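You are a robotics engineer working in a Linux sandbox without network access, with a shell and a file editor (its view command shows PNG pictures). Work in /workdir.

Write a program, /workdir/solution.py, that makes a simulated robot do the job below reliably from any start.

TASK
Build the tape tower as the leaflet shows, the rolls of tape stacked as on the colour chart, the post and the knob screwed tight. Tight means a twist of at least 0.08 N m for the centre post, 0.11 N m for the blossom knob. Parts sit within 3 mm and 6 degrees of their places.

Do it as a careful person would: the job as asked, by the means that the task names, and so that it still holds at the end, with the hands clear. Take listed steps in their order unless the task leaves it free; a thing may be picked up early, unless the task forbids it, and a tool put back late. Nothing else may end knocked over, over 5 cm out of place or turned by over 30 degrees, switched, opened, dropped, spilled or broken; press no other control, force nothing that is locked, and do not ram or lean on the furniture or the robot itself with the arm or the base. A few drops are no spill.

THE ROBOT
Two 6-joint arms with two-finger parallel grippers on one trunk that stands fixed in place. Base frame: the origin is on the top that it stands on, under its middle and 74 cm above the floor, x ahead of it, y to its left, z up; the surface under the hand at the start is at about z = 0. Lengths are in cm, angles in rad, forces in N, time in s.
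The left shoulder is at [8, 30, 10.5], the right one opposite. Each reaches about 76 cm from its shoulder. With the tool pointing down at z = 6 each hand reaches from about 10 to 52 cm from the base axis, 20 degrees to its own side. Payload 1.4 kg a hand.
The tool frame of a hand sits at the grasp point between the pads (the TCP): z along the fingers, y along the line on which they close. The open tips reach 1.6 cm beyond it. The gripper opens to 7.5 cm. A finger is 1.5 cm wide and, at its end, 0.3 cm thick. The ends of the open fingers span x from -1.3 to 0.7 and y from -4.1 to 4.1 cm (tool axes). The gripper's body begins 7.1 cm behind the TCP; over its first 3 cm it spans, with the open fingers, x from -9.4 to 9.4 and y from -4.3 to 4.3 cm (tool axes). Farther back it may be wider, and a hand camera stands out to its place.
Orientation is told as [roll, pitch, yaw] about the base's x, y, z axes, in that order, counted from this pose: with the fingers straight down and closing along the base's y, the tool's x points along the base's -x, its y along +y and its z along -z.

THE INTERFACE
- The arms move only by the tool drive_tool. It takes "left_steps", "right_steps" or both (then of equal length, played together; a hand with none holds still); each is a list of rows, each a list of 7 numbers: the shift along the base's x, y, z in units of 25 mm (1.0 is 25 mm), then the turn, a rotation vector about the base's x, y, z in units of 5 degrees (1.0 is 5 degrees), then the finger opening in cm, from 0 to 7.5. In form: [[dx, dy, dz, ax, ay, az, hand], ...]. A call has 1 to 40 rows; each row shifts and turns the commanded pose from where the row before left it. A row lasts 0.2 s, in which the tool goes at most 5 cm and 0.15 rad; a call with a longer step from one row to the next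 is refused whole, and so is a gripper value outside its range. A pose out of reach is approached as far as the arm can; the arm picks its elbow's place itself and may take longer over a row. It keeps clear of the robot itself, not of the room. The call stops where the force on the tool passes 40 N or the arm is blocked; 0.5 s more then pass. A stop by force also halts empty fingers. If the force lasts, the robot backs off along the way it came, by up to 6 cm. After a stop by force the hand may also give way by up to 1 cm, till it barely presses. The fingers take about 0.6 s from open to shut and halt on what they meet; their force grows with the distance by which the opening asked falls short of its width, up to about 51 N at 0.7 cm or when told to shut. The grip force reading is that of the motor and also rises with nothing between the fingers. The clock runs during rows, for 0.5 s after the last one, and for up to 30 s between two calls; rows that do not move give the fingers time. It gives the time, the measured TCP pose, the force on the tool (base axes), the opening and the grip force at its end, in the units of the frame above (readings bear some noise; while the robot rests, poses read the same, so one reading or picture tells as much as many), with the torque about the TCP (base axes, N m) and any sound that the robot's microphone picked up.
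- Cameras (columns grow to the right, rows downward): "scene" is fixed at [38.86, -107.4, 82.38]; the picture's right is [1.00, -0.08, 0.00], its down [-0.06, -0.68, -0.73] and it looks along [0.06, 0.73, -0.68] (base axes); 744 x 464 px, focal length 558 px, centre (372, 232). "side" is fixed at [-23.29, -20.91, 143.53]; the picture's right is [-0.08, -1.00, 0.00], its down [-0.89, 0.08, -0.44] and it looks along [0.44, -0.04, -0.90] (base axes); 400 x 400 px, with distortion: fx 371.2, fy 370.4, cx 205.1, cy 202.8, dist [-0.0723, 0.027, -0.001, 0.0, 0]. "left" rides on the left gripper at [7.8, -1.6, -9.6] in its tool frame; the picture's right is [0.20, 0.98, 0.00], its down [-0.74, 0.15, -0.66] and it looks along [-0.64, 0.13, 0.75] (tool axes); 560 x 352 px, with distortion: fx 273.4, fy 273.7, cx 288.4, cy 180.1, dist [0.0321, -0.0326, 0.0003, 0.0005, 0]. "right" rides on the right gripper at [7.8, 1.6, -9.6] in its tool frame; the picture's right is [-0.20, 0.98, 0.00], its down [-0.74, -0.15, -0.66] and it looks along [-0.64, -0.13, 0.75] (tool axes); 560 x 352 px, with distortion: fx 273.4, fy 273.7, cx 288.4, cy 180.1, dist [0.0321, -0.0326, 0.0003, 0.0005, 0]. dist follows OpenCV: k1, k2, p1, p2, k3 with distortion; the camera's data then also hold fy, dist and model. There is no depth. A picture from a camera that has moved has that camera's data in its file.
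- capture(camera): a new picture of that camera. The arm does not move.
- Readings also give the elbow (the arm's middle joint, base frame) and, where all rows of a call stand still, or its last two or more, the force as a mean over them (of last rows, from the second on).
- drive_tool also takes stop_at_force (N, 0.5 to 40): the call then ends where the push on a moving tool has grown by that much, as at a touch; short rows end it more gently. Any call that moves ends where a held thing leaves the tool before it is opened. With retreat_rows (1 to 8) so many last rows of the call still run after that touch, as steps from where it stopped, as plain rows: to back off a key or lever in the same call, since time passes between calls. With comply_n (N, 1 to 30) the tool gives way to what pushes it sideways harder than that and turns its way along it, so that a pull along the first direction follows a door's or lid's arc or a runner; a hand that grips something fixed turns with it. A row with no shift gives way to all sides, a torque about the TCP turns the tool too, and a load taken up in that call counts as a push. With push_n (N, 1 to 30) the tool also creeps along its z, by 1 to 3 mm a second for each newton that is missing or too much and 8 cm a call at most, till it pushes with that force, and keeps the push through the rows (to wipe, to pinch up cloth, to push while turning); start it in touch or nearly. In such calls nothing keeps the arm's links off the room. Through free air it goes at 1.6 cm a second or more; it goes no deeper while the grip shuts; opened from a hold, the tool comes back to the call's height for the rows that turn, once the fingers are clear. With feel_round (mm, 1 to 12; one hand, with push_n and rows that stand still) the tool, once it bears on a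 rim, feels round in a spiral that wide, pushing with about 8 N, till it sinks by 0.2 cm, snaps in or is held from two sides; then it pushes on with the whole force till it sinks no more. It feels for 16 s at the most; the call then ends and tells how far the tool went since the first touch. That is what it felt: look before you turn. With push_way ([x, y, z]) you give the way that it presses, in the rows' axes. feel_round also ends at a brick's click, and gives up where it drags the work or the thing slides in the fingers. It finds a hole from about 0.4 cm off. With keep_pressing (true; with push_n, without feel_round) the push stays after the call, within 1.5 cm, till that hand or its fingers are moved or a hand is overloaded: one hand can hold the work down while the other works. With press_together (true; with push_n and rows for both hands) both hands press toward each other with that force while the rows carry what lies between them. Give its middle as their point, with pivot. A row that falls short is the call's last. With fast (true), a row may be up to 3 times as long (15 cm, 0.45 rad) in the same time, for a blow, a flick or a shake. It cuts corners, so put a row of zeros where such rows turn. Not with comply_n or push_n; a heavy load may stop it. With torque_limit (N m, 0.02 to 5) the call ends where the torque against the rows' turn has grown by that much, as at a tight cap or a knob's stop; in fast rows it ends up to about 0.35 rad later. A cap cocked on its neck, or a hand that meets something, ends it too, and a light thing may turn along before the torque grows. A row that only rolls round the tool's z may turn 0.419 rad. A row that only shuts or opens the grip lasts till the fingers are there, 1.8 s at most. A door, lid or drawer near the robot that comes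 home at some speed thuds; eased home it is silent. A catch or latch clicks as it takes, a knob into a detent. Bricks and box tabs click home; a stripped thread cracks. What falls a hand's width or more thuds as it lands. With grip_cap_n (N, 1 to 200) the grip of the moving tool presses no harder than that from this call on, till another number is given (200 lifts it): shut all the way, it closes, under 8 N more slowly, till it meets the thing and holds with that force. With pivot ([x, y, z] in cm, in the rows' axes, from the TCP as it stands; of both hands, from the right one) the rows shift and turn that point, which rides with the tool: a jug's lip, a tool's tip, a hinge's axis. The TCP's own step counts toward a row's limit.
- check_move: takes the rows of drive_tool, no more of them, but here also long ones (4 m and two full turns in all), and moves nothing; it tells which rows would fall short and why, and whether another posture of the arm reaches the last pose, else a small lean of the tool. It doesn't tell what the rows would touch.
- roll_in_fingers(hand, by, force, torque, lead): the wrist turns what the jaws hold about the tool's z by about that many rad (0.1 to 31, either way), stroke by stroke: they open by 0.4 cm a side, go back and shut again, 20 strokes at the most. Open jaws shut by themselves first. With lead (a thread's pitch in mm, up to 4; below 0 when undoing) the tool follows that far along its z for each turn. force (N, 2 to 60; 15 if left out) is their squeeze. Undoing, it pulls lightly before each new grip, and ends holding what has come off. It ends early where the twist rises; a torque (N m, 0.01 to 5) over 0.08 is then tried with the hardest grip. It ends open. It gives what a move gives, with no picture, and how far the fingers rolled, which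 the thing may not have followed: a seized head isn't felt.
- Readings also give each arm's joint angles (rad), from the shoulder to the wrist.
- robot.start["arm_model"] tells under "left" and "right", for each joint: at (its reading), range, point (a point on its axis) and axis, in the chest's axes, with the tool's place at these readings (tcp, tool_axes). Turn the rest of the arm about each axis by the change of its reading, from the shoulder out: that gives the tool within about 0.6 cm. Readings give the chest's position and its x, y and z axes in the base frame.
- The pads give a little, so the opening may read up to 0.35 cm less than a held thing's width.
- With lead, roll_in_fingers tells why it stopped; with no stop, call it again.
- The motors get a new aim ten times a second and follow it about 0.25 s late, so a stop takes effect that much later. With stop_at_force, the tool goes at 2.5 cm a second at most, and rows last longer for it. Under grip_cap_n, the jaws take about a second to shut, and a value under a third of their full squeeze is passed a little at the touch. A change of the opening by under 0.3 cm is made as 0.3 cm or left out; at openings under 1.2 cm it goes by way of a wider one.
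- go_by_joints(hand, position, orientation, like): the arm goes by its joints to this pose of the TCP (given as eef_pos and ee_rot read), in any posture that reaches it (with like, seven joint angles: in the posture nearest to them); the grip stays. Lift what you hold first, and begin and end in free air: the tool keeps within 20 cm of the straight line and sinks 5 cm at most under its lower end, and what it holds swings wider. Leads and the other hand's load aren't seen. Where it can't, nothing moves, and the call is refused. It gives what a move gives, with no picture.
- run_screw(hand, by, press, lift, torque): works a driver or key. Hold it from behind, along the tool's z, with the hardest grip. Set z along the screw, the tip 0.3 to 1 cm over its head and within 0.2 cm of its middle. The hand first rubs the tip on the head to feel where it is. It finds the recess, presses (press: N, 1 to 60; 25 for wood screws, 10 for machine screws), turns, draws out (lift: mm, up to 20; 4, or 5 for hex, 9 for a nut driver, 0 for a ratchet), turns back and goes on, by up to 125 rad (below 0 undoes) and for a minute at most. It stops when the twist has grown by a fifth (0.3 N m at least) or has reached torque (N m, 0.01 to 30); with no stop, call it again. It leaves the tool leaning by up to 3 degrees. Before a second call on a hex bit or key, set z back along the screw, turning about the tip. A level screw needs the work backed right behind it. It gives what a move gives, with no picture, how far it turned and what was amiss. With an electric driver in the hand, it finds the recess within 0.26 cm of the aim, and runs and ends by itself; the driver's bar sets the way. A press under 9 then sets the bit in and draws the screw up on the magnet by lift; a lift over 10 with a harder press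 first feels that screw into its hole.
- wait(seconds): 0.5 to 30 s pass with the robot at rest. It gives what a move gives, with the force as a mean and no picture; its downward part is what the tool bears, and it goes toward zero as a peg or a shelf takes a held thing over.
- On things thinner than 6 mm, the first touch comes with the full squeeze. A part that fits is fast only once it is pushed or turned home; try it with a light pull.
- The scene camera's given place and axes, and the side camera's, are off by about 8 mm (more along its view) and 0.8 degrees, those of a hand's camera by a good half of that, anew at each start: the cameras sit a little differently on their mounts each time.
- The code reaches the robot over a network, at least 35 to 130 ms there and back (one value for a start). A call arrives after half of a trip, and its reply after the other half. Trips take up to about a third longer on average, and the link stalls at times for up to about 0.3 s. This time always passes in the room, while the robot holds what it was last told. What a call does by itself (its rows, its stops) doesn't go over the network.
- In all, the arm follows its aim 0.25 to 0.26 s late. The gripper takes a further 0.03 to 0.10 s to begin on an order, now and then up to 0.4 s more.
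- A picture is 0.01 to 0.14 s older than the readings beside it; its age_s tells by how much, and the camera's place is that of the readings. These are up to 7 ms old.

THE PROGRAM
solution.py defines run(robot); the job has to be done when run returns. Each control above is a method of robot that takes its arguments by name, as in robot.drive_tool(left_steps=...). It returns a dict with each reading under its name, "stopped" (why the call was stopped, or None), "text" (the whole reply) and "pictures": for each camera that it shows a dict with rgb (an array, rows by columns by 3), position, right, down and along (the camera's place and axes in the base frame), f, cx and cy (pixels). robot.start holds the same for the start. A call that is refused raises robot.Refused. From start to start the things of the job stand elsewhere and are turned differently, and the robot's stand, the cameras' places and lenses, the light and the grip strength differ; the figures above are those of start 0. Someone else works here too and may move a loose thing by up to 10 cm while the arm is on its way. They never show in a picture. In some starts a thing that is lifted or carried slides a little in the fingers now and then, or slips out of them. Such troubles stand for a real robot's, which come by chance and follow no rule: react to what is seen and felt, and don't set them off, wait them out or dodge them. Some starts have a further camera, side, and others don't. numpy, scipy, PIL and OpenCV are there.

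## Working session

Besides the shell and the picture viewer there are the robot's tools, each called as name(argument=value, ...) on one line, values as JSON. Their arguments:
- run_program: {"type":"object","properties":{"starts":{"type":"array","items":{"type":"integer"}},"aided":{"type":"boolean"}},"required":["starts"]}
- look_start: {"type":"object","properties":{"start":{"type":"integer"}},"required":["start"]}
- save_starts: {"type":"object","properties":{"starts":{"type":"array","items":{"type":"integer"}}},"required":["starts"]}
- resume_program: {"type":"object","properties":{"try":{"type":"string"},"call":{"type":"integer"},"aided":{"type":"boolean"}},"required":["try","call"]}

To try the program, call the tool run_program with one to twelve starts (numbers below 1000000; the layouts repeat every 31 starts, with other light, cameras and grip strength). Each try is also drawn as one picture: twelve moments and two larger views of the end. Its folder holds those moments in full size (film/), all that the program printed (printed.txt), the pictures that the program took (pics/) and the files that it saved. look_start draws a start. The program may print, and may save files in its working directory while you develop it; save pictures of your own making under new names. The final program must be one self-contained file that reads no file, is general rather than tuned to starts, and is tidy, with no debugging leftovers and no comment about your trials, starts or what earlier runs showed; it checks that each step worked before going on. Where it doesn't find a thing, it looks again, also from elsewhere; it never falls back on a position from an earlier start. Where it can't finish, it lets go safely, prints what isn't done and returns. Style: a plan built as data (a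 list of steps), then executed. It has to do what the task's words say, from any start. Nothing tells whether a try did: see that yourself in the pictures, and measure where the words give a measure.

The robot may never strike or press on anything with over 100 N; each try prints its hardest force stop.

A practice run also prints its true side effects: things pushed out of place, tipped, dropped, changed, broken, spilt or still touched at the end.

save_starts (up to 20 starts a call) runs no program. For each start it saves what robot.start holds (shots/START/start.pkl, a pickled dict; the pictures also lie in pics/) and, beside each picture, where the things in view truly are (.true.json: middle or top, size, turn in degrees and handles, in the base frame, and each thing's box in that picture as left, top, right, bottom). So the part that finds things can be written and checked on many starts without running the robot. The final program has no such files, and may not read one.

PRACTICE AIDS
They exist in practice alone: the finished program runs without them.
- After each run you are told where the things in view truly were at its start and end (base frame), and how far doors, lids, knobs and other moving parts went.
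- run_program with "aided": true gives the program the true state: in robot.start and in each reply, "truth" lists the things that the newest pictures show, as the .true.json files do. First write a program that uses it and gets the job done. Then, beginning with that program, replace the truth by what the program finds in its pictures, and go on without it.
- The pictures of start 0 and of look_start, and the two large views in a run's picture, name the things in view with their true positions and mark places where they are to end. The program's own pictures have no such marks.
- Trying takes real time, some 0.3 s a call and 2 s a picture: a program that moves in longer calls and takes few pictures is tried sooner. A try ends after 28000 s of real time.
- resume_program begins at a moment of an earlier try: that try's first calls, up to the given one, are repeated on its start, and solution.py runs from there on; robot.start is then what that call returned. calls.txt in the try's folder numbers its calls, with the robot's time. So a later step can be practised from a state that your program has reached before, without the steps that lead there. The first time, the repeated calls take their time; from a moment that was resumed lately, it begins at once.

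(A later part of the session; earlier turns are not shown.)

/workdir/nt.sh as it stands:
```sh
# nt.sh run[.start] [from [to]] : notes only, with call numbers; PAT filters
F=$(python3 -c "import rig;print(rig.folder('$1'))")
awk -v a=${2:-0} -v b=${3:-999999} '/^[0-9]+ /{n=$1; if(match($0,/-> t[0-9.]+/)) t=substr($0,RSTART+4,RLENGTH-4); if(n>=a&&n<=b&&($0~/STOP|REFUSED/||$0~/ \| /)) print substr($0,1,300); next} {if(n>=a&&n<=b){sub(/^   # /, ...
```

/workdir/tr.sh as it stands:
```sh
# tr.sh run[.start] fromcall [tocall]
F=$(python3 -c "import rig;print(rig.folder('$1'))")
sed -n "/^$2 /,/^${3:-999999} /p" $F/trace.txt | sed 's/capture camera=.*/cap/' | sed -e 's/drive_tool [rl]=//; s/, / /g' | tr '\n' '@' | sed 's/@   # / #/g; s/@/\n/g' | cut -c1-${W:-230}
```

```bash
cd /workdir && PAT="TRIAL|SWITCH|CRASH|inhand|tower" sh nt.sh 31 252
```

```text
252 SWITCH
254 tower [-.04 .01 .03] .3 z -.05 .74 109
254 inhand [.01 -.03 .] [.4 -.2 .] .78 25
256 tower [0 .02 -.01] .1 z -.06 .75 94
256 inhand [-.02 .01 .] [-.1 -.1 0] .50 16
270 TRIAL (0, 0) .34
273 tower [.04 -.01 .01] .1 z -.04 .80 99
273 inhand [.01 -.01 .] [.2 -.1 0] .62 20
299 TRIAL (0.2, 0) 1.23 [.46 .04 .83] -.21
302 tower [.05 .21 .01] .1 z -.03 .58 73
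302 inhand [-.28 .02 0] [-.1 -.4 0] .50 17 [-.39 .01 .11] [-.3 2.4 .] .62 20
327 TRIAL (-0.2, 0) 1.39 [-.01 -.01 1.4] 1.36 [-.06 -.1 1.34] 1.32 [.02 -.02 1.34] 1.30
330 tower [.08 -.14 .] .2 z -.03 .56 68
330 inhand [-.07 -.02 .] [-.3 .1 0] .59 20
358 TRIAL (0, .2) 1.37 [.07 .25 1.35] 1.33 [.14 .3 1.36] 1.29 [.7 .14 .66] .27
361 tower [.19 .22 .] .0 z -.03 .44 54
361 inhand [-.2 -.01 0] [-.3 -.1 0] .45 15 [-.34 -.01 .14] [-.3 3.2 .] .63 22
380 TRIAL (0, -.2) 1.45 [.22 -.18 1.29] .04
383 tower [-.02 .03 -.02] .1 z -.05 .51 66
383 inhand [-.01 -.01 0] [-.3 .1 0] .57 20
415 TRIAL (0.3, .1) 1.36 [.62 .13 1.37] 1.32 [.96 -.1 1.22] -.27
418 tower [-.17 -.11 .] .1 z -.05 .47 59
418 inhand [-.08 -.03 0] [.1 -.2 0] .24 8 [-.11 -.05 -.7] [-.2 -1.4 .] .29 11
431 TRIAL (-0.1, .3) .00
434 tower [.21 -.04 .01] .0 z -.04 .42 52
434 inhand [-.14 -.03 0] [.1 -.6 .] .29 10 [-.09 -.04 -.69] [0 -.8 0] .32 12
445 TRIAL (-0.3, -.1) -.30
448 tower [.01 .18 -.01] .1 z -.05 .48 63
448 inhand [. -.04 .] [. .1 .] .26 9 [-.09 -.05 -.86] [. -1.2 0] .34 13
455 TRIAL (0.1, -.3) -.39
458 tower [-.03 -.01 .02] .1 z -.03 .49 66
458 inhand [0 0 .] [-.1 . 0] .24 9 [-.06 -.01 -.46] [-.3 -.3 0] .28 11
469 TRIAL (0, 0) -.43
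```

```bash
cd /workdir && for r in runs/029_* runs/030_*; do n=$(basename $r | sed 's/_start/./; s/^0*//'); echo "== $n"; PAT="REST|TROUBLE" sh nt.sh $n | awk '{printf "%s:%s:%s ", $1,$3,$4} END{print ""}'; done; diff <(sed -n '/def lower/,/def release/p' runs/030_start0/used.py) /dev/null | cut -c3- | head -70
```

```text
== 29.15
49:post:.80 58:post:1.76 70:post:1.57 82:post:1.31 99:post:.26 307:spindle:.09 331:spindle:1.52 348:spindle:.14 377:spindle:.28 410:red:.39 442:orange:.12 472:yellow:.14 500:white:.16 533:blue:.51 565:teal:.09 595:green:.14 623:grey:.09 656:black:.54 691:brown:.12 721:purple:.12 752:pink:.19 775:plate:3.15 776:the:tower 780:the:tower 784:the:tower 786:the:tower 790:the:tower 801:plate:3.19 802:the:tower 
== 29.16
48:post:1.82 60:post:1.76 71:post:1.72 82:post:1.75 94:post:1.79 106:post:1.46 116:post:1.64 130:post:.90 133:the:part 144:post:2.06 160:post:.60 296:spindle:1.53 313:spindle:-.05 341:spindle:.05 369:spindle:.24 400:red:.46 433:orange:.17 469:yellow:.15 497:white:.15 530:blue:.69 563:teal:.15 594:green:.10 624:grey:.15 656:black:.63 689:brown:.19 719:purple:.13 748:pink:.16 773:plate:3.00 793:plate:-.08 818:knob:1.04 830:knob:.95 842:knob:.98 856:knob:.43 
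== 29.19
43:post:1.86 53:post:1.75 63:post:1.86 77:post:.73 217:spindle:-.13 241:spindle:1.47 259:spindle:-.10 288:spindle:1.39 304:spindle:.26 337:red:.63 370:orange:.13 401:yellow:.09 429:white:.16 463:blue:.35 493:teal:.06 523:green:.02 551:grey:.08 586:black:.52 622:brown:.19 651:purple:.18 682:pink:-.04 712:plate:.72 716:the:tower 735:plate:.35 761:knob:.56 
== 29.26
43:post:1.61 56:post:.82 66:post:1.87 80:post:.91 89:post:2.14 101:post:1.23 113:post:1.25 128:post:.60 264:spindle:.05 293:spindle:.01 321:spindle:.26 354:red:.51 387:orange:.04 417:yellow:.18 452:white:.24 485:blue:.57 517:teal:.14 547:green:.10 580:grey:.24 613:black:.30 645:brown:.20 651:no:clear 684:purple:.20 733:the:part 783:pink:.11 807:the:tower 809:the:tower 811:the:tower 813:the:tower 815:the:tower 817:the:tower 
== 30.0
51:post:.45 212:spindle:.00 240:spindle:.05 266:spindle:.72 281:spindle:.84 294:spindle:1.34 309:spindle:1.03 321:spindle:1.76 334:spindle:1.29 347:spindle:1.41 360:spindle:1.35 362:the:part 376:spindle:1.35 394:spindle:-.07 428:red:.41 461:orange:.15 492:yellow:.14 519:white:.14 549:blue:2.93 584:teal:.09 616:green:.03 644:grey:.16 677:black:.44 711:brown:.13 745:purple:.15 774:pink:.19 832:plate:.10 857:knob:.98 870:knob:.93 882:knob:1.01 895:knob:1.06 908:knob:.98 921:knob:1.00 934:knob:1.06 947:knob:.88 949:the:part 963:knob:1.02 975:knob:1.02 988:knob:.92 1003:knob:.43 
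== 30.15
48:post:1.43 63:post:.48 225:spindle:-.12 253:spindle:.05 280:spindle:.49 313:red:.41 347:orange:.03 377:yellow:.18 404:white:.01 437:blue:.55 469:teal:-.04 499:green:-.15 526:grey:-.10 558:black:.49 589:brown:.17 619:purple:.12 650:pink:.33 674:plate:3.15 684:plate:3.03 694:plate:3.14 714:plate:.05 736:knob:1.27 749:knob:.50 
== 30.21
47:post:.56 209:spindle:-.07 237:spindle:.06 268:spindle:.02 300:red:.44 332:orange:.09 362:yellow:.14 391:white:.15 424:blue:.50 456:teal:.09 486:green:.15 514:grey:.17 547:black:.55 579:brown:.12 
== 30.24
48:post:.54 212:spindle:-.04 241:spindle:.07 271:spindle:-.13 304:red:.58 337:orange:.13 368:yellow:.03 397:white:.09 430:blue:.69 466:teal:.17 497:green:.12 525:grey:.01 558:black:.65 609:the:part 
== 30.26
46:post:.86 57:post:1.64 69:post:1.35 81:post:1.38 96:post:.47 260:spindle:.08 289:spindle:-.04 318:spindle:-.05 351:red:.54 383:orange:.20 413:yellow:.17 446:white:.21 478:blue:.63 510:teal:.09 540:green:.02 568:grey:.08 601:black:.60 638:brown:.29 675:purple:-.00 703:pink:.14 729:plate:3.11 751:plate:-.06 777:knob:.61 
== 30.3
49:post:.53 211:spindle:-.10 241:spindle:-.12 270:spindle:-.01 303:red:.64 335:orange:.08 366:yellow:.07 394:white:.12 400:no:clear 438:blue:.43 471:teal:.16 501:green:.18 529:grey:.20 567:black:.14 
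== 30.5
66:post:.57 236:spindle:-.11 264:spindle:-.07 289:the:part 314:the:part 333:the:part 336:the:part 339:the:part 342:the:part 
== 30.6
47:post:.60 211:spindle:.00 241:spindle:-.11 264:spindle:1.65 276:spindle:-.33 309:red:.47 342:orange:.05 372:yellow:.11 400:white:.16 433:blue:.47 467:teal:.19 497:green:.15 525:grey:.19 537:no:clear 561:black:.59 593:brown:.16 
43d0
    def lower(self, target, ledges, depth):
        """Lower the load onto a pose, till it bears on something or is at a depth; tells how high it is then."""
        arm, pressed = self.arm, 0.0
        height = lambda: (arm.pose @ self.hold).at[2] - target.at[2]
        while height() > depth + 0.1:
            before = height()
            near = min(abs(before - ledge - 0.2) for ledge in (*ledges, 0.0)) < 0.9
            step = 0.3 if near else 0.7
            arm.nudge(target.shifted(UP * (before - step)) @ self.hold.inverse())
            sunk = before - height()
            pressed = max(0.0, pressed + step - sunk) if sunk < 0.12 else 0.0
            note("low", (arm.pose @ self.hold).at - target.at, "%.2f" % pressed)  #DBG
            if pressed > (1.1 if near else 2.2):
                arm.drive([arm.aim.shifted(UP * (pressed - 0.4))])
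                break
        return height()

    def insert(self, seat, placing):
        """Set the load on its seat, looking and trying again where it lands on a ledge, and let it go."""
        arm, tower, kind = self.arm, self.bench.tower, seat.kind
        ledges, local = self.goal(seat).ledges, tower.pose.inverse() @ placing.pose
        if kind == "plate":
            self.see_load(self.overlook())
        self.carry((tower.pose @ local).shifted(UP * (ledges[0] + 3)))
        self.sight()
        shifts, spins, shift, spin, height = iter(SHIFTS), iter(SPINS), (0, 0), 0.0, ledges[0] + 0.9
        while shift is not None and spin is not None:
            arm.glide((tower.pose @ local).shifted(UP * height) @ self.hold.inverse(), 1.2)
            self.sight()
            target = (tower.pose @ local).shifted(turn_z(facing(arm.pose)[0]) @ [*shift, 0]).turned(UP * spin)
            rest = self.lower(target, ledges, placing.drop + 0.1 if kind == "roll" else -0.4)
            note("REST", seat.colour or kind, "%.2f" % rest, shift, "%.1f" % (spin / DEG))  #DBG
            if rest < placing.drop + STANDS_PROUD[kind]:
                return self.release(seat, ledges[0] + 3 - rest)
            self.sight(next((seat.height + ledge for ledge in ledges if -0.4 < rest - ledge < 1.2), None))
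            if kind == "plate" and rest < ledges[1] + 0.7:
                spin, height = next(spins, None), ledges[1] + 0.7
            else:
                shift, height = next(shifts, None), ledges[0] + 0.9
            arm.glide(arm.pose.shifted(UP * max(height - rest, 0.5)), 1.2)
        raise Trouble("the part doesn't go on")

    def release(self, seat, rise):
```

```bash
cd /workdir && W=170 sh tr.sh 31 273 330 | cut -c1-210
```

```text
273 cap #tower [ 0.04 -0.01  0.01] 0.1 z -0.04 0.80 99 #inhand [ 0.01 -0.01  0.  ] [ 0.2 -0.1 -0. ] 0.62 20
274 n1 d[0.05 0.04 -0.3] r[-0.2 -0.0 0.2] w0.0 -> t377.2 [38.59 -25.28 9.2] F[-3.5 0.1 -1.5] T[-0.07 -0.04 -0.01] w2.58/18.5 #low [-0.07 -0.1   2.06] 0.00
275 n1 d[0.07 0.09 -0.3] r[0.0 -0.0 0.2] w0.0 -> t378.1 [38.69 -25.13 9.08] F[-1.0 -0.9 0.4] T[-0.01 -0.04 -0.04] w2.58/18.9 #low [0.05 0.04 1.94] 0.18
276 n1 d[-0.03 -0.06 -0.3] r[0.1 0.2 -0.4] w0.0 -> t378.9 [38.63 -25.22 8.69] F[-0.6 -0.3 0.8] T[-0.01 0.05 0.02] w2.58/18.3 #low [-0.04 -0.05  1.55] 0.00
277 n1 d[0.02 0.03 -0.3] r[0.2 -0.1 0.3] w0.0 -> t379.7 [38.62 -25.08 8.47] F[-0.1 0.0 0.3] T[-0.03 0.04 -0.02] w2.58/18.5 #low [-0.04  0.13  1.33] 0.00
278 n1 d[0.03 -0.11 -0.3] r[-0.2 -0.0 -0.2] w0.0 -> t380.5 [38.63 -25.09 8.42] F[1.3 -0.2 3.4] T[-0.02 0.1 -0.01] w2.58/18.3 #low [-0.01  0.1   1.28] 0.25
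279 n1 d[0.0 0.0 -0.3] r[0.0 0.0 0.0] w0.0 -> t381.3 [38.64 -25.08 8.41] F[2.2 0.1 6.0] T[0.04 0.12 0.04] w2.58/18.7 #low [-0.    0.12  1.27] 0.54
280 n1 d[0.0 0.0 -0.3] r[0.0 0.0 0.0] w0.0 -> t382.1 [38.67 -25.1 8.4] F[2.2 1.0 7.0] T[-0.04 0.12 0.06] w2.58/18.7 #low [0.04 0.1  1.26] 0.83
281 n1 d[0.0 0.0 -0.3] r[0.0 0.0 0.0] w0.0 -> t383.0 [38.76 -25.05 8.37] F[1.5 -0.4 7.5] T[-0.01 0.14 0.03] w2.58/18.1 #low [0.2  0.16 1.23] 1.10
282 n1 d[0.0 0.0 0.9] r[0.0 0.0 0.0] w0.0 -> t383.8 [38.53 -25.04 8.37] F[-2.8 -0.8 -0.7] T[0.04 -0.04 0.05] w2.58/18.4
283 n14 d[0.0 0.0 0.0] r[0.0 -0.0 -0.0] w0.0 -> t387.2 [38.88 -25.16 7.97] F[0.4 0.2 0.2] T[-0.02 0.04 -0.03] w2.58/18.2
284 n1 d[0.0 0.0 -0.3] r[0.0 0.0 0.0] w0.0 -> t388.1 [38.89 -25.18 7.92] F[2.4 0.1 2.5] T[0.24 -0.07 -0.02] w2.56/17.6 #low [0.27 0.02 0.78] 0.25
285 n1 d[0.0 0.0 -0.3] r[0.0 0.0 0.0] w0.0 -> t388.9 [38.89 -25.16 7.92] F[2.0 -1.1 4.7] T[0.29 -0.06 -0.08] w2.56/17.9 #low [0.27 0.04 0.78] 0.55
286 n1 d[0.0 0.0 -0.3] r[0.0 0.0 0.0] w0.0 -> t389.7 [38.9 -25.16 7.86] F[3.0 -0.3 5.6] T[0.39 -0.01 -0.16] w2.56/18.4 #low [0.3  0.06 0.72] 0.79
287 n1 d[0.0 0.0 -0.3] r[0.0 0.0 0.0] w0.0 -> t390.5 [38.88 -25.16 7.7] F[1.0 -0.6 6.0] T[0.31 -0.07 -0.08] w2.56/18.2 #low [0.3  0.08 0.55] 0.00
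288 n1 d[0.0 0.0 -0.3] r[0.0 0.0 0.0] w0.0 -> t391.4 [38.89 -25.17 7.63] F[2.2 -0.8 8.1] T[0.41 0.03 -0.14] w2.56/17.7 #low [0.32 0.06 0.48] 0.23
289 n1 d[0.0 0.0 -0.3] r[0.0 0.0 0.0] w0.0 -> t392.2 [38.86 -25.19 7.52] F[0.7 -1.1 7.5] T[0.38 -0.03 -0.11] w2.56/18.5 #low [0.32 0.06 0.37] 0.42
290 n1 d[0.0 0.0 -0.3] r[0.0 0.0 0.0] w0.0 -> t393.0 [38.86 -25.22 7.32] F[-0.2 -2.0 8.7] T[0.49 -0.1 -0.15] w2.56/18.1 #low [0.35 0.06 0.17] 0.00
291 n1 d[0.0 0.0 -0.3] r[0.0 0.0 0.0] w0.0 -> t393.8 [38.86 -25.21 7.28] F[-0.4 -3.2 11.2] T[0.63 -0.08 -0.18] w2.56/18.2 #low [0.35 0.07 0.13] 0.26
292 n1 d[0.0 0.0 -0.3] r[0.0 0.0 0.0] w0.0 -> t394.6 [38.87 -25.2 7.25] F[-0.7 -2.3 12.0] T[0.67 -0.14 -0.16] w2.56/18.8 #low [0.36 0.07 0.1 ] 0.53
293 n1 d[0.0 0.0 -0.3] r[0.0 0.0 0.0] w0.0 -> t395.5 [38.86 -25.21 7.14] F[-1.8 -2.4 11.6] T[0.7 -0.11 -0.21] w2.56/18.5 #low [ 0.39  0.08 -0.02] 0.72
294 n1 d[0.0 0.0 -0.3] r[0.0 0.0 0.0] w0.0 -> t396.3 [38.88 -25.25 6.98] F[-1.9 -2.2 14.4] T[0.53 -0.08 -0.19] w2.56/17.6 #low [ 0.42  0.07 -0.18] 0.00
295 n1 d[0.0 0.0 -0.3] r[0.0 0.0 0.0] w0.0 -> t397.1 [38.88 -25.24 6.97] F[-3.6 -3.0 15.5] T[0.54 -0.12 -0.16] w2.56/17.4 #low [ 0.42  0.08 -0.19] 0.29
296 n1 d[0.0 0.0 -0.3] r[0.0 0.0 0.0] w0.0 -> t397.9 [38.88 -25.24 6.96] F[-3.3 -2.5 17.8] T[0.51 -0.03 -0.19] w2.56/19.0 #low [ 0.42  0.08 -0.2 ] 0.58
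297 n1 d[0.0 0.0 -0.3] r[0.0 0.0 0.0] w0.0 -> t398.8 [38.87 -25.23 6.93] F[-2.6 -3.4 17.9] T[0.34 0.14 -0.18] w2.58/18.1 #low [ 0.44  0.08 -0.23] 0.85
298 n1 d[0.0 0.0 -0.3] r[0.0 0.0 0.0] w0.0 -> t399.6 [38.85 -25.23 6.91] F[-3.3 -2.0 20.4] T[0.51 0.21 -0.22] w2.56/17.6 #low [ 0.43  0.08 -0.25] 1.13
299 n1 d[0.0 0.0 0.93] r[0.0 0.0 0.0] w0.0 -> t400.4 [38.85 -25.24 6.95] F[-5.3 -1.8 12.1] T[0.46 0.07 -0.19] w2.56/18.3 #TRIAL (0.2 0) 1.23 [0.46 0.04 0.83] -0.21
300 n5 d[0.32 -0.05 5.1] r[1.4 -2.4 -1.7] w0.0 -> t402.0 [38.8 -25.23 9.17] F[0.6 0.3 -1.9] T[0.04 -0.03 0.0] w2.58/18.2
301 n2 d[-0.41 0.05 -0.02] r[-1.4 2.5 1.7] w0.0 -> t403.1 [38.48 -25.26 9.56] F[-1.0 0.6 0.0] T[0.05 0.0 -0.01] w2.58/17.8
302 cap #tower [0.05 0.21 0.01] 0.1 z -0.03 0.58 73 #inhand [-0.28  0.02 -0.  ] [-0.1 -0.4 -0. ] 0.50 17 [-0.39  0.01  0.11] [-0.3  2.4  0. ] 0.62 20
303 n1 d[0.02 0.26 -0.67] r[0.4 -2.3 0.4] w0.0 -> t404.1 [38.53 -24.89 8.72] F[1.7 -0.3 1.0] T[0.01 0.05 0.0] w2.58/18.1 #low [-0.01  0.07  1.67] 0.00
304 n1 d[-0.03 -0.11 -0.29] r[0.5 -0.5 -0.2] w0.0 -> t404.9 [38.56 -24.99 8.47] F[3.0 0.0 0.2] T[-0.03 0.01 0.01] w2.58/18.0 #low [0.08 0.01 1.41] 0.00
305 n1 d[-0.07 -0.01 -0.3] r[-0.0 0.2 -0.1] w0.0 -> t405.8 [38.54 -25.0 8.46] F[2.0 0.5 2.6] T[-0.05 0.05 0.01] w2.58/18.6 #low [0.07 0.   1.4 ] 0.29
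306 n1 d[0.0 0.0 -0.3] r[0.0 0.0 0.0] w0.0 -> t406.6 [38.53 -24.91 8.44] F[1.5 0.7 4.8] T[-0.05 0.1 0.0] w2.58/17.8 #low [0.06 0.09 1.38] 0.57
307 n1 d[0.0 0.0 -0.3] r[0.0 0.0 0.0] w0.0 -> t407.4 [38.52 -25.0 8.43] F[2.8 1.0 6.2] T[-0.07 0.1 -0.04] w2.58/18.0 #low [0.08 0.01 1.37] 0.86
308 n1 d[0.0 0.0 -0.3] r[0.0 0.0 0.0] w0.0 -> t408.2 [38.49 -24.97 8.4] F[0.6 0.1 6.7] T[-0.07 0.09 -0.01] w2.58/18.6 #low [0.09 0.05 1.33] 1.12
309 n1 d[0.0 0.0 0.92] r[0.0 0.0 0.0] w0.0 -> t409.1 [38.42 -24.95 8.46] F[-2.7 -0.4 -0.7] T[0.01 -0.01 0.0] w2.58/18.2
310 n14 d[0.0 0.0 0.0] r[0.0 -0.0 -0.0] w0.0 -> t412.5 [38.62 -25.02 8.47] F[2.5 -0.3 1.2] T[-0.03 0.06 0.04] w2.58/18.4
311 n1 d[0.0 0.0 -0.3] r[0.0 0.0 0.0] w0.0 -> t413.3 [38.62 -25.01 8.44] F[2.2 0.7 4.8] T[-0.03 0.1 0.02] w2.58/18.3 #low [0.18 0.   1.37] 0.27
312 n1 d[0.0 0.0 -0.3] r[0.0 0.0 0.0] w0.0 -> t414.1 [38.6 -24.98 8.42] F[-1.4 0.2 4.1] T[-0.07 0.04 0.0] w2.58/18.3 #low [0.18 0.04 1.35] 0.55
313 n1 d[0.0 0.0 -0.3] r[0.0 0.0 0.0] w0.0 -> t414.9 [38.59 -25.0 8.4] F[0.2 0.2 6.0] T[-0.06 0.07 0.02] w2.58/18.3 #low [0.21 0.02 1.33] 0.83
314 n1 d[0.0 0.0 -0.3] r[0.0 0.0 0.0] w0.0 -> t415.7 [38.57 -25.01 8.38] F[-0.6 -0.5 7.8] T[-0.03 0.12 0.0] w2.58/18.1 #low [0.21 0.02 1.31] 1.10
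315 n1 d[0.0 0.0 0.9] r[0.0 0.0 0.0] w0.0 -> t416.6 [38.45 -24.99 8.43] F[-3.2 -1.5 -1.1] T[0.0 -0.04 0.01] w2.58/18.3
316 n14 d[0.0 0.0 0.0] r[-0.0 0.0 -0.0] w0.0 -> t420.0 [38.57 -25.1 8.41] F[0.6 0.0 2.7] T[-0.02 0.03 0.06] w2.58/18.4
317 n1 d[0.0 0.0 -0.3] r[0.0 0.0 0.0] w0.0 -> t420.8 [38.55 -25.0 8.42] F[1.6 0.0 6.1] T[-0.03 0.07 0.02] w2.58/19.0 #low [0.13 0.01 1.35] 0.31
318 n1 d[0.0 0.0 -0.3] r[0.0 0.0 0.0] w0.0 -> t421.7 [38.55 -25.0 8.41] F[1.8 -0.6 8.8] T[-0.04 0.11 0.02] w2.58/18.1 #low [0.14 0.01 1.34] 0.60
319 n1 d[0.0 0.0 -0.3] r[0.0 0.0 0.0] w0.0 -> t422.5 [38.54 -25.04 8.39] F[0.1 0.3 8.9] T[-0.09 0.07 0.02] w2.58/18.8 #low [ 0.15 -0.02  1.32] 0.88
320 n1 d[0.0 0.0 -0.3] r[0.0 0.0 0.0] w0.0 -> t423.3 [38.52 -25.03 8.38] F[-0.2 0.8 11.0] T[-0.04 0.12 -0.01] w2.58/18.0 #low [ 0.15 -0.    1.31] 1.16
321 n1 d[0.0 0.0 0.96] r[0.0 0.0 0.0] w0.0 -> t424.1 [38.52 -25.09 8.39] F[-3.2 0.1 2.2] T[-0.02 0.02 0.03] w2.58/18.2
322 n14 d[-0.0 0.0 0.0] r[-0.0 -0.0 0.0] w0.0 -> t427.5 [38.63 -25.03 8.41] F[-0.1 -0.7 4.7] T[-0.02 0.04 0.09] w2.58/18.2
323 n1 d[0.0 0.0 -0.3] r[0.0 0.0 0.0] w0.0 -> t428.3 [38.62 -25.07 8.42] F[-0.2 0.5 5.8] T[-0.05 0.08 -0.01] w2.58/18.2 #low [ 0.21 -0.05  1.35] 0.31
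324 n1 d[0.0 0.0 -0.3] r[0.0 0.0 0.0] w0.0 -> t429.1 [38.61 -25.04 8.4] F[1.1 0.1 9.4] T[-0.04 0.1 0.04] w2.58/18.8 #low [ 0.22 -0.02  1.33] 0.59
325 n1 d[0.0 0.0 -0.3] r[0.0 0.0 0.0] w0.0 -> t430.0 [38.6 -25.01 8.35] F[0.2 0.5 10.8] T[-0.08 0.08 -0.01] w2.58/17.9 #low [0.22 0.01 1.28] 0.84
326 n1 d[0.0 0.0 -0.3] r[0.0 0.0 0.0] w0.0 -> t430.8 [38.66 -25.02 8.34] F[-0.6 0.0 11.8] T[-0.07 0.14 0.0] w2.58/18.2 #low [0.33 0.   1.27] 1.12
327 n1 d[0.0 0.0 0.92] r[0.0 0.0 0.0] w0.0 -> t431.6 [38.67 -25.12 8.37] F[-4.5 -0.5 3.7] T[-0.05 0.02 -0.06] w2.58/17.9 #TRIAL (-0.2 0) 1.39 [-0.01 -0.01  1.4 ] 1.36 [-0
328 n2 d[0.3 -0.07 1.99] r[0.1 -1.5 0.2] w0.0 -> t432.6 [38.6 -25.13 9.14] F[0.5 0.1 -1.2] T[0.01 -0.03 -0.02] w2.58/17.9
329 n1 d[0.03 0.12 -0.01] r[-0.3 1.9 -0.0] w0.0 -> t433.5 [38.67 -25.21 9.37] F[-4.6 0.7 -3.2] T[-0.04 -0.01 -0.06] w2.58/18.6
330 cap
```

```bash
cd /workdir; grep -l feel_round runs/*/trace.txt runs/*/calls.txt 2>/dev/null | head -20
```

```text
runs/007_start13/trace.txt
runs/014_start13/trace.txt
```

```bash
cd /workdir && NOT=xxx sh nt.sh 30.0 843 1008 | awk '/ low /{last=$0; if($NF+0>0.2 && !seen){print "   contact", $0; seen=1}; next} {seen=0; print}' | cut -c1-150
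```

```text
843 hold [-.03 .07 .67]
846 tower [.05 -.18 .01] -.0 z .05 .72 33
846 inhand [.03 . 0] [0 .5 .5] .45 22 [.02 .01 -.01] [0 1.7 1.6] .45 22
848 tower [.01 .03 .01] -.1 z .07 .71 29
848 inhand [.01 -.01 0] [. .3 1.2] .38 18 [.04 .01 .01] [.1 -1.3 2.1] .46 22
   contact 853 low [.02 -.03 1.01] .29
857 REST knob .98 (0, 0) .0
858 tower [-.06 .06 -.02] -.0 z .05 .52 23
858 inhand [. -.02 -.01] [.1 .1 -.5] .24 12 [-.05 -.03 -.01] [.1 2.4 1.5] .42 20
861 tower [.02 .04 .] .0 z .05 .70 28
861 inhand [-.01 -.01 0] [. .2 -.2] .43 21 [.03 0 -.08] [. 2.5 2.] .49 24
   contact 866 low [.04 .01 .95] .28
870 REST knob .93 (0, 0) .0
871 tower [-.04 -.05 -.01] -.0 z .04 .57 32
871 inhand [-.07 -.02 .05] [.1 -.1 -1.5] .41 20 [.07 .03 .05] [-.1 -6.2 -6.] .42 21
874 tower [.05 -.07 .01] -.0 z .04 .72 36
874 inhand [.02 .02 .] [. -.5 -1.9] .49 24 [.03 .05 .03] [-.2 -4.4 -5.3] .47 23
   contact 878 low [-.02 .05 1.02] .29
882 REST knob 1.01 (0.13, 0) .0
883 tower [-.01 . -.02] -.0 z .03 .60 31
883 inhand [.03 -.01 -.02] [.1 .1 .8] .41 20 [.2 .01 -.02] [-.1 -6.3 -4.5] .40 20
886 tower [-.01 .14 .02] -.0 z .04 .59 27
886 inhand [.01 -.01 0] [.1 -.1 1.4] .45 22 [0 . .1] [-.1 -3.6 -1.] .51 25
   contact 890 low [.13 .02 1.09] .25
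895 REST knob 1.06 (-0.13, 0) .0
896 tower [-.02 -.11 -.01] -.0 z .03 .62 31
896 inhand [.07 -.01 -.07] [. .2 .6] .41 20 [.03 0 -.08] [. 1.3 .1] .47 23
899 tower [.03 .11 .01] .1 z .04 .64 27
899 inhand [0 -.01 0] [. .3 .9] .39 19 [.06 .06 .] [-.2 -2.8 -3.9] .37 18
   contact 904 low [. -.03 .99] .28
908 REST knob .98 (0, .13) .0
909 tower [-.09 .03 -.01] -.0 z .03 .66 35
909 inhand [-.01 .03 .01] [. .2 0] .39 19 [-.08 .02 .] [0 2. 0] .37 18
912 tower [.07 -.11 .] -.0 z .03 .67 31
912 inhand [0 -.01 0] [.1 .2 .5] .45 22 [.04 .03 .05] [-.1 -4.8 -5.1] .47 23
   contact 917 low [.04 .08 1.] .28
921 REST knob 1.00 (0, -.13) .0
922 tower [. 0 0] .0 z .03 .54 28
922 inhand [0 .01 -.01] [. .2 -.5] .46 22 [.06 .02 0] [0 -3. -3.9] .34 17
925 tower [.01 .08 .] .1 z .03 .72 31
925 inhand [-.01 -.02 0] [.1 .2 .5] .35 17 [.04 .04 .08] [-.1 -5.7 -4.2] .43 21
   contact 926 low [-.1 .02 1.88] .26
934 REST knob 1.06 (0.26, 0) .0
935 tower [. -.1 -.01] .0 z .02 .58 25
935 inhand [.09 -.02 -.07] [. -.2 -.3] .31 15 [.09 -.02 -.07] [. -.1 -.8] .33 16
938 tower [0 .07 .01] -.0 z .03 .67 31
938 inhand [-.01 -.01 0] [0 0 1.3] .29 14 [.01 -.05 -.11] [.1 5.4 1.4] .40 20
   contact 943 low [. -.03 .9] .31
947 REST knob .88 (-0.26, 0) .0
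948 tower [-.01 -.06 -.02] .0 z .01 .62 34
948 inhand [-.15 .03 .11] [-.1 0 .6] .41 20 [-.02 .02 .11] [-.1 -5.4 -2.8] .44 21
949 TROUBLE the part doesn't go on
951 overlook [41.44 -22.43 -.02] 104.2 .77 95
953 tower [. . .02] .1 z .00 .82 40
953 inhand [-.01 -.02 0] [. .2 -1.5] .49 24 [-.02 -.02 .02] [.1 -.7 1.4] .43 21
955 tower [-.03 .05 .02] .1 z .02 .71 29
955 inhand [0 0 0] [0 .1 1.2] .43 21 [.03 .04 -.02] [-.1 . 1.4] .42 21
   contact 959 low [.06 .01 1.01] .38
963 REST knob 1.02 (0, 0) .0
964 tower [-.04 -.02 -.01] .0 z .01 .74 40
964 inhand [.04 0 -.03] [0 -.1 2.2] .37 18 [.08 . -.02] [.1 -.9 2.9] .39 19
967 tower [.06 .03 .02] .1 z .03 .62 29
967 inhand [.01 .01 0] [. . 1.3] .35 17 [.05 .03 -.01] [.1 -.3 1.4] .50 24
   contact 971 low [.03 -.04 .99] .26
975 REST knob 1.02 (0, 0) .0
976 tower [-.06 .03 -.02] .0 z .02 .74 39
976 inhand [.04 -.01 -.05] [.2 .2 -.8] .43 21 [.02 -.02 -.05] [.2 1.1 -.5] .45 22
979 tower [.03 .02 .01] .0 z .03 .63 29
979 inhand [.01 -.01 0] [. .3 .7] .45 22 [.02 -.01 -.01] [.1 .3 .7] .41 20
   contact 984 low [.09 -.05 .92] .28
988 REST knob .92 (0.13, 0) .0
989 tower [-.04 -.05 -.01] -.0 z .02 .54 28
989 inhand [-.11 .01 .07] [0 -.1 -.2] .39 19 [.01 .04 .07] [-.1 -5.2 -5.5] .41 20
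992 tower [.08 -.06 .01] .0 z .03 .55 26
992 inhand [-.01 . 0] [. .3 -.4] .43 21 [.02 -.01 -.09] [.1 3.2 -.2] .47 23
   contact 997 low [-.02 .03 .95] .29
1003 REST knob .43 (-0.13, 0) .0
1007 tower [-.1 .09 .] .2 z .03 .58 35
1007 CONFIRM knob [0 0 .45] .0 .58 38
1007 DONE set the blossom knob on the post
```

```bash
cd /workdir && for r in 30.26 30.15; do echo == $r; NOT=xxx sh nt.sh $r 30 100 | awk '/ low /{last=$0; if($NF+0>0.2 && !seen){print "   contact", $0; seen=1}; next} {seen=0; print}' | cut -c1-150; done; grep -n "SHIFTS\b.*=" runs/030_start0/used.py | head -2
```

```text
== 30.26
31 hold [-.13 .05 -.18]
34 tower [.01 -.09 .02] -.2 z -.24 .81 80
34 inhand [-.09 .04 0] [. .1 0] .32 9 [-.01 .09 -1.59] [.7 -1. .] .89 33
36 tower [-.09 . -.05] -.1 z -.29 .70 69
36 inhand [0 .01 0] [.1 0 0] .81 30
   contact 42 low [-.1 .04 .84] .29
46 REST post .86 (0, 0) .0
47 tower [.15 -.06 .05] .1 z -.24 .78 87
47 inhand [.02 .02 0] [.1 .4 0] .73 27
50 tower [-.5 .25 .02] -.1 z -.22 .80 73
50 inhand [-.01 -.01 0] [. -.5 .] .84 31
   contact 53 low [.02 .04 1.63] .30
57 REST post 1.64 (0, 0) .0
58 tower [-.04 -.08 .] -.2 z -.22 .74 75
58 inhand [.08 .02 -.28] [. -.1 .] .71 27
61 tower [.07 -.01 .02] -.0 z -.19 .80 80
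61 inhand [. 0 .] [. -.1 .] .79 30
   contact 65 low [.07 .06 1.33] .26
69 REST post 1.35 (0.13, 0) .0
70 tower [-.09 0 0] -.0 z -.20 .76 75
70 inhand [-.02 0 .02] [.1 .2 .] .76 29
73 tower [.05 .04 -.01] .0 z -.20 .83 83
73 inhand [.01 0 .] [-.1 -.1 0] .76 29
   contact 77 low [-.02 .03 1.36] .29
81 REST post 1.38 (-0.13, 0) .0
82 tower [-.04 -.06 .01] .0 z -.19 .73 79
82 inhand [. . -.01] [. . .] .79 30
85 tower [.01 .07 -.02] .0 z -.21 .78 80
85 inhand [. . .] [0 -.1 .] .84 31
   contact 92 low [-.14 -.09 .5] .32
96 REST post .47 (0, .13) .0
100 tower [-.12 -.02 .01] .4 z -.20 .70 106
100 CONFIRM post [.01 . .41] .4 .73 38
100 DONE set the centre post on the base
== 30.15
32 near [.04 -.08 -.04] .74 77 [.01 0 -.01] .88 46
35 hold [-.03 .06 -.26]
38 tower [.05 .08 .03] -.1 z -.11 .70 63
38 inhand [.02 -.01 0] [.2 -.3 .] .79 23
40 tower [.01 -.03 -.01] .0 z -.12 .77 71
40 inhand [-.01 . .] [.1 .4 0] .69 20
   contact 44 low [.05 . 1.43] .29
48 REST post 1.43 (0, 0) .0
49 tower [-.03 -.06 -.01] -.1 z -.13 .73 69
49 inhand [.04 -.01 -.07] [.1 .4 .] .66 19
52 tower [-.02 -.02 .02] -.0 z -.11 .74 70
52 inhand [0 .01 .] [0 .2 0] .72 21
   contact 59 low [.07 .05 .48] .47
63 REST post .48 (0, 0) .0
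67 tower [-.03 -.07 .01] -.1 z -.10 .72 109
67 CONFIRM post [.01 . .38] .2 .71 36
67 DONE set the centre post on the base
70 tower [0 .09 .03] -.1 z -.07 .63 91
85 twists 0 [.05 .06 .07 .06 .07 .05 .05 .05 .07]
89 tower [.04 .06 .01] .3 z -.06 .61 87
1635:SHIFTS = [(0, 0), (0.13, 0), (-0.13, 0), (0, 0.13), (0, -0.13), (0.26, 0), (-0.26, 0)]
```

```bash
cd /workdir && for r in runs/029_* runs/030_*; do n=$(basename $r | sed 's/_start/./; s/^0*//'); PAT="fetch|inhand" sh nt.sh $n | awk -v n=$n '/fetch/{k=$3; next} {c=gsub(/\[/,"["); if(c==4 && k!="knob") print n, k, $0}' | sed 's/inhand //'; done | cut -c1-130 | head -90
```

```text
29.15 post 38 [0 . .] [.2 -.2 .] .72 21 [-.15 .02 .28] [.1 -2.5 0] .86 25
29.15 post 40 [-.01 -.01 .] [.2 -.1 .] .69 20 [-.12 .02 .22] [.1 -2.3 0] .86 25
29.15 post 50 [-.04 .01 .37] [-.1 .1 0] .67 18 [. .02 .37] [-.3 -5. 0] .83 24
29.15 post 53 [.04 -.02 0] [0 -.2 0] .67 20 [.16 -.04 -.31] [.1 2.1 .] .86 25
29.15 post 59 [.28 -.05 -.58] [.3 -.1 .] .65 20 [.34 -.04 -.58] [-.8 -7.1 0] .78 25
29.15 post 62 [.02 -.01 .] [.1 0 .] .63 19 [-.2 .04 .43] [-.3 1.2 0] .90 27
29.15 post 71 [.22 -.05 -.42] [.1 .1 .] .57 17 [.29 -.03 -.43] [-.9 -8.3 0] .71 22
29.15 post 74 [-.02 -.01 .] [-.2 .2 .] .68 21 [-.03 -.02 .09] [-.6 -.4 .] .87 27
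29.15 post 83 [.04 -.01 -.14] [. .6 .] .69 22 [.04 -.01 -.14] [0 .7 .] .75 24
29.15 post 86 [0 0 .] [0 .1 0] .78 25 [-.27 .04 .67] [.8 6.6 0] .79 23
29.15 spindle 292 [.04 -.04 0] [.2 -1.2 0] .82 27 [.05 -.04 .01] [-.3 -2.4 0] .91 30
29.15 spindle 294 [. 0 0] [-.2 -.4 0] .76 25 [-.01 0 .05] [-.6 -1.3 .] .76 25
29.15 spindle 321 [.03 -.01 .] [.3 -.1 0] .67 22 [.07 -.02 -.01] [-.1 -2.5 0] .79 26
29.15 spindle 323 [-.01 .02 -.01] [.3 -1.4 0] .45 15 [.08 -.02 -.11] [0 -1. 0] .52 17
29.15 spindle 332 [.11 -.04 -.17] [-.2 .7 .] .33 11 [.1 -.04 -.17] [-.1 1.6 .] .39 13
29.15 spindle 335 [. . .] [-.3 .2 .] .41 14 [-.05 .01 .12] [-.5 -1.1 0] .55 18
29.15 spindle 362 [.03 .03 .] [.5 . .] .67 24 [.08 .03 -.01] [.5 -2.8 0] .76 26
29.15 spindle 364 [0 .01 .] [.3 .1 0] .68 23 [.29 -.01 -.33] [-.2 -7.1 0] .67 24
29.15 red 391 [.08 -.06 0] [.2 -.6 0] .73 65 [.14 -.06 -.06] [.3 -1.2 0] .75 67
29.15 red 393 [.01 0 0] [.2 -.4 0] .76 68 [.05 0 -.04] [.1 -.7 0] .80 71
29.15 orange 424 [.01 -.06 0] [.2 -.4 0] .77 68 [.11 -.06 -.09] [0 -1.1 0] .81 74
29.15 orange 426 [0 . 0] [.1 -.1 0] .74 65 [.05 -.01 -.04] [.2 -.4 0] .82 73
29.15 yellow 456 [.05 -.06 0] [.3 .1 .] .50 44 [.15 -.06 -.09] [.4 -.6 0] .65 58
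29.15 yellow 458 [.01 0 .] [.3 -.4 0] .70 62 [.01 . .] [.4 -.5 0] .69 61
29.15 white 486 [.04 -.04 .] [.1 -1.8 .] .59 33 [.04 -.05 .07] [-.2 -3.6 0] .61 34
29.15 white 488 [.02 -.02 .] [-.1 -.8 0] .55 31 [.01 -.02 .06] [-.3 -1.4 0] .66 37
29.15 blue 514 [. -.05 -.01] [.2 .6 .] .49 44 [.16 -.05 -.14] [.6 -.4 0] .58 53
29.15 blue 516 [. . 0] [.2 -.3 0] .58 52 [.15 0 -.12] [0 -1.2 .] .62 56
29.15 teal 547 [. -.05 0] [.3 .6 .] .47 41 [.19 -.06 -.17] [.2 -.1 0] .55 49
29.15 teal 549 [0 .01 0] [.1 . .] .50 44 [.16 . -.13] [.5 -1.1 .] .62 55
29.15 green 579 [.05 -.05 -.01] [.2 .3 0] .52 46 [.16 -.05 -.11] [.4 -.2 0] .61 54
29.15 green 581 [. 0 0] [.1 -.2 0] .57 51 [.1 -.01 -.08] [.1 -.7 .] .61 54
29.15 grey 609 [.04 -.07 0] [.1 .7 .] .44 39 [.2 -.07 -.14] [.4 .2 0] .48 44
29.15 grey 611 [0 .02 0] [.3 -.1 .] .53 47 [.1 .04 -.09] [.4 -.6 .] .60 55
29.15 black 637 [.05 -.06 0] [.1 -.6 0] .69 62 [.09 -.06 -.03] [.1 -.9 0] .73 66
29.15 black 639 [.02 0 0] [.1 -.4 .] .77 69 [.03 0 -.02] [.1 -.5 .] .78 70
29.15 brown 673 [-.03 -.05 -.01] [. .3 .] .68 64 [.12 -.05 -.09] [.2 -.1 0] .70 67
29.15 brown 675 [. . 0] [.1 .1 0] .67 63 [.15 -.01 -.09] [.1 -.4 .] .76 72
29.15 purple 705 [.03 -.05 -.01] [.1 .5 0] .60 55 [.17 -.05 -.09] [.2 .1 .] .65 60
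29.15 purple 707 [. .01 -.01] [. . 0] .66 60 [.13 . -.08] [.2 -.6 .] .70 64
29.15 pink 735 [.02 -.06 0] [.5 . 0] .57 50 [.09 -.06 -.07] [.5 -.6 0] .62 55
29.15 pink 737 [.01 . 0] [.3 -.4 0] .66 58 [.07 .01 -.05] [.6 -1.1 0] .73 64
29.15 plate 766 [.12 -.04 .] [.5 -.9 -.5] .21 17 [.18 -.07 -.01] [.1 -.7 -8.] .67 59
29.15 plate 768 [. .01 .] [0 . .1] .56 49 [0 .01 .01] [-.1 .2 .1] .60 52
29.15 plate 778 [0 0 .] [. -.1 .] .57 50 [.02 -.02 -.02] [.2 -.4 .1] .63 55
29.15 plate 782 [0 0 .] [.1 0 0] .59 51 [-.01 . .] [.1 . 0] .64 56
29.15 plate 788 [-.01 . 0] [.1 0 .1] .61 53 [0 0 0] [.1 0 .1] .66 57
29.15 plate 792 [. 0 0] [. . -.1] .60 52 [.01 0 -.01] [-.1 . -.1] .62 54
29.15 plate 794 [. . .] [0 .1 -.1] .67 58 [. . .01] [0 .1 -.1] .69 60
29.16 post 40 [-.01 -.04 .] [.2 .4 0] .68 19 [-.22 .02 .4] [-.3 -3.8 0] .93 26
29.16 post 42 [.01 . 0] [. -.1 0] .89 25 [.01 . -.02] [. .1 .] .89 25
29.16 post 49 [.34 -.04 -.66] [.3 -.1 0] .60 18 [.46 -.03 -.67] [-.6 -12.1 0] .63 22
29.16 post 52 [.02 -.03 .] [.1 0 0] .40 12 [-.3 .03 .59] [-.2 .8 .] .82 23
29.16 post 61 [.32 -.04 -.59] [.5 -.1 0] .67 20 [.44 -.01 -.59] [-.6 -11.2 0] .79 26
29.16 post 64 [. 0 .] [.2 -.1 0] .50 15 [-.3 .05 .55] [-.2 .6 .] .75 21
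29.16 post 72 [.31 -.04 -.54] [.1 .2 0] .57 17 [.36 -.03 -.55] [-.3 -6.4 0] .68 21
29.16 post 75 [.01 -.01 .] [.2 0 .] .57 17 [-.32 .05 .59] [-.2 -.5 0] .86 24
29.16 post 83 [.32 -.05 -.58] [.3 . 0] .57 17 [.45 -.02 -.59] [-.6 -11.4 0] .67 22
29.16 post 86 [.01 -.03 .] [0 .1 0] .47 14 [-.32 .05 .59] [-.4 . .] .93 26
29.16 post 95 [.31 -.05 -.59] [.4 -.1 .] .53 16 [.44 -.01 -.59] [-.5 -11.6 0] .74 25
29.16 post 98 [. 0 0] [-.3 -1. 0] .57 20 [-.13 -.01 .25] [-.4 4.2 .] .78 25
29.16 post 107 [.12 -.01 -.3] [.2 -.2 0] .56 18 [.17 . -.3] [. -5.4 0] .65 22
29.16 post 110 [.01 .01 .] [.1 -.1 .] .61 19 [-.23 0 .55] [-.3 3.3 0] .80 24
29.16 post 117 [.18 0 -.49] [.1 -.9 0] .61 20 [.23 0 -.49] [.3 -1.5 0] .77 24
29.16 post 120 [-.01 0 .] [.1 . .] .61 19 [-.34 .03 .67] [.2 5.4 0] .89 25
29.16 post 131 [.11 -.03 .25] [0 .1 0] .73 19 [.15 -.03 .25] [-.4 -5. 0] .71 20
29.16 post 136 [.01 . .] [. 0 .] .81 21 [.1 -.01 -.08] [-.5 -4.7 0] .93 26
29.16 post 138 [-.01 . 0] [. 0 0] .81 21 [.14 -.01 -.2] [-.3 -3.6 0] .89 25
29.16 post 145 [0 .01 -.88] [. .1 0] .35 11 [.57 -.04 -.88] [-.4 -9.1 0] .68 21
29.16 post 148 [.01 0 .] [-.1 -.1 0] .55 17 [-.04 . .17] [-.4 -1.2 0] .71 22
29.16 spindle 287 [.1 -.04 .] [.3 .1 .] .53 18 [-.12 -.01 .28] [. -1.4 .] .79 27
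29.16 spindle 289 [0 . .] [. .2 0] .71 24 [.11 0 -.1] [.1 -1.8 0] .83 29
29.16 spindle 297 [.1 -.01 -.17] [0 .2 0] .74 25 [.11 -.02 -.17] [.2 .8 .] .76 26
29.16 spindle 300 [. 0 .01] [.1 0 .] .82 28 [-.02 . .08] [-.2 -2.5 0] .86 30
29.16 spindle 327 [-.01 -.02 0] [.6 -.8 0] .78 28 [.04 -.04 -.08] [-.1 -1.6 0] .83 30
29.16 spindle 329 [-.01 .01 0] [-.1 -.2 .] .53 19 [.03 -.01 -.05] [-.5 -.8 0] .72 26
29.16 spindle 356 [.01 .01 .] [.1 .2 .] .57 20 [-.14 .03 .19] [.2 1.6 0] .62 21
29.16 spindle 358 [-.02 -.01 .] [. .3 .] .63 22 [.04 . .06] [.3 -7.3 .] .69 24
29.16 red 383 [.02 -.05 0] [.4 -.2 .] .66 60 [.15 -.04 -.11] [.7 -1.7 .] .83 76
29.16 red 385 [. .01 0] [.3 -.2 .] .72 66 [-.03 .01 .02] [.6 .2 .] .81 74
29.16 orange 414 [-.44 -.04 -.01] [.1 -.1 .] .44 39 [.15 -.04 -.51] [.6 -3.2 0] .78 73
29.16 orange 416 [0 0 .] [.1 -.1 0] .80 74 [.06 . -.05] [.1 -.6 0] .80 74
29.16 yellow 453 [.07 -.04 0] [. -.4 0] .64 58 [.16 -.04 -.08] [.2 -1.3 .] .81 74
29.16 yellow 455 [0 0 .] [. . 0] .63 57 [0 . 0] [.6 .1 0] .67 61
29.16 white 483 [.07 -.03 0] [-.1 -2. .] .54 31 [.22 -.04 -.17] [.2 -2.1 .] .60 36
29.16 white 485 [.02 . 0] [-.1 -.7 0] .62 36 [.07 0 -.05] [-.1 -1.1 .] .71 41
29.16 blue 511 [.06 -.06 0] [.4 -.2 0] .50 46 [.14 -.04 -.1] [.8 -1.8 .] .55 51
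29.16 blue 513 [0 . 0] [.1 .5 0] .55 50 [.09 .02 -.12] [.3 . 0] .52 48
29.16 teal 544 [.03 -.02 0] [.3 . 0] .65 59 [.1 -.03 -.06] [.5 -.9 0] .79 72
29.16 teal 546 [0 0 0] [. .1 0] .73 66 [-.01 . .01] [.4 .2 0] .73 66
```

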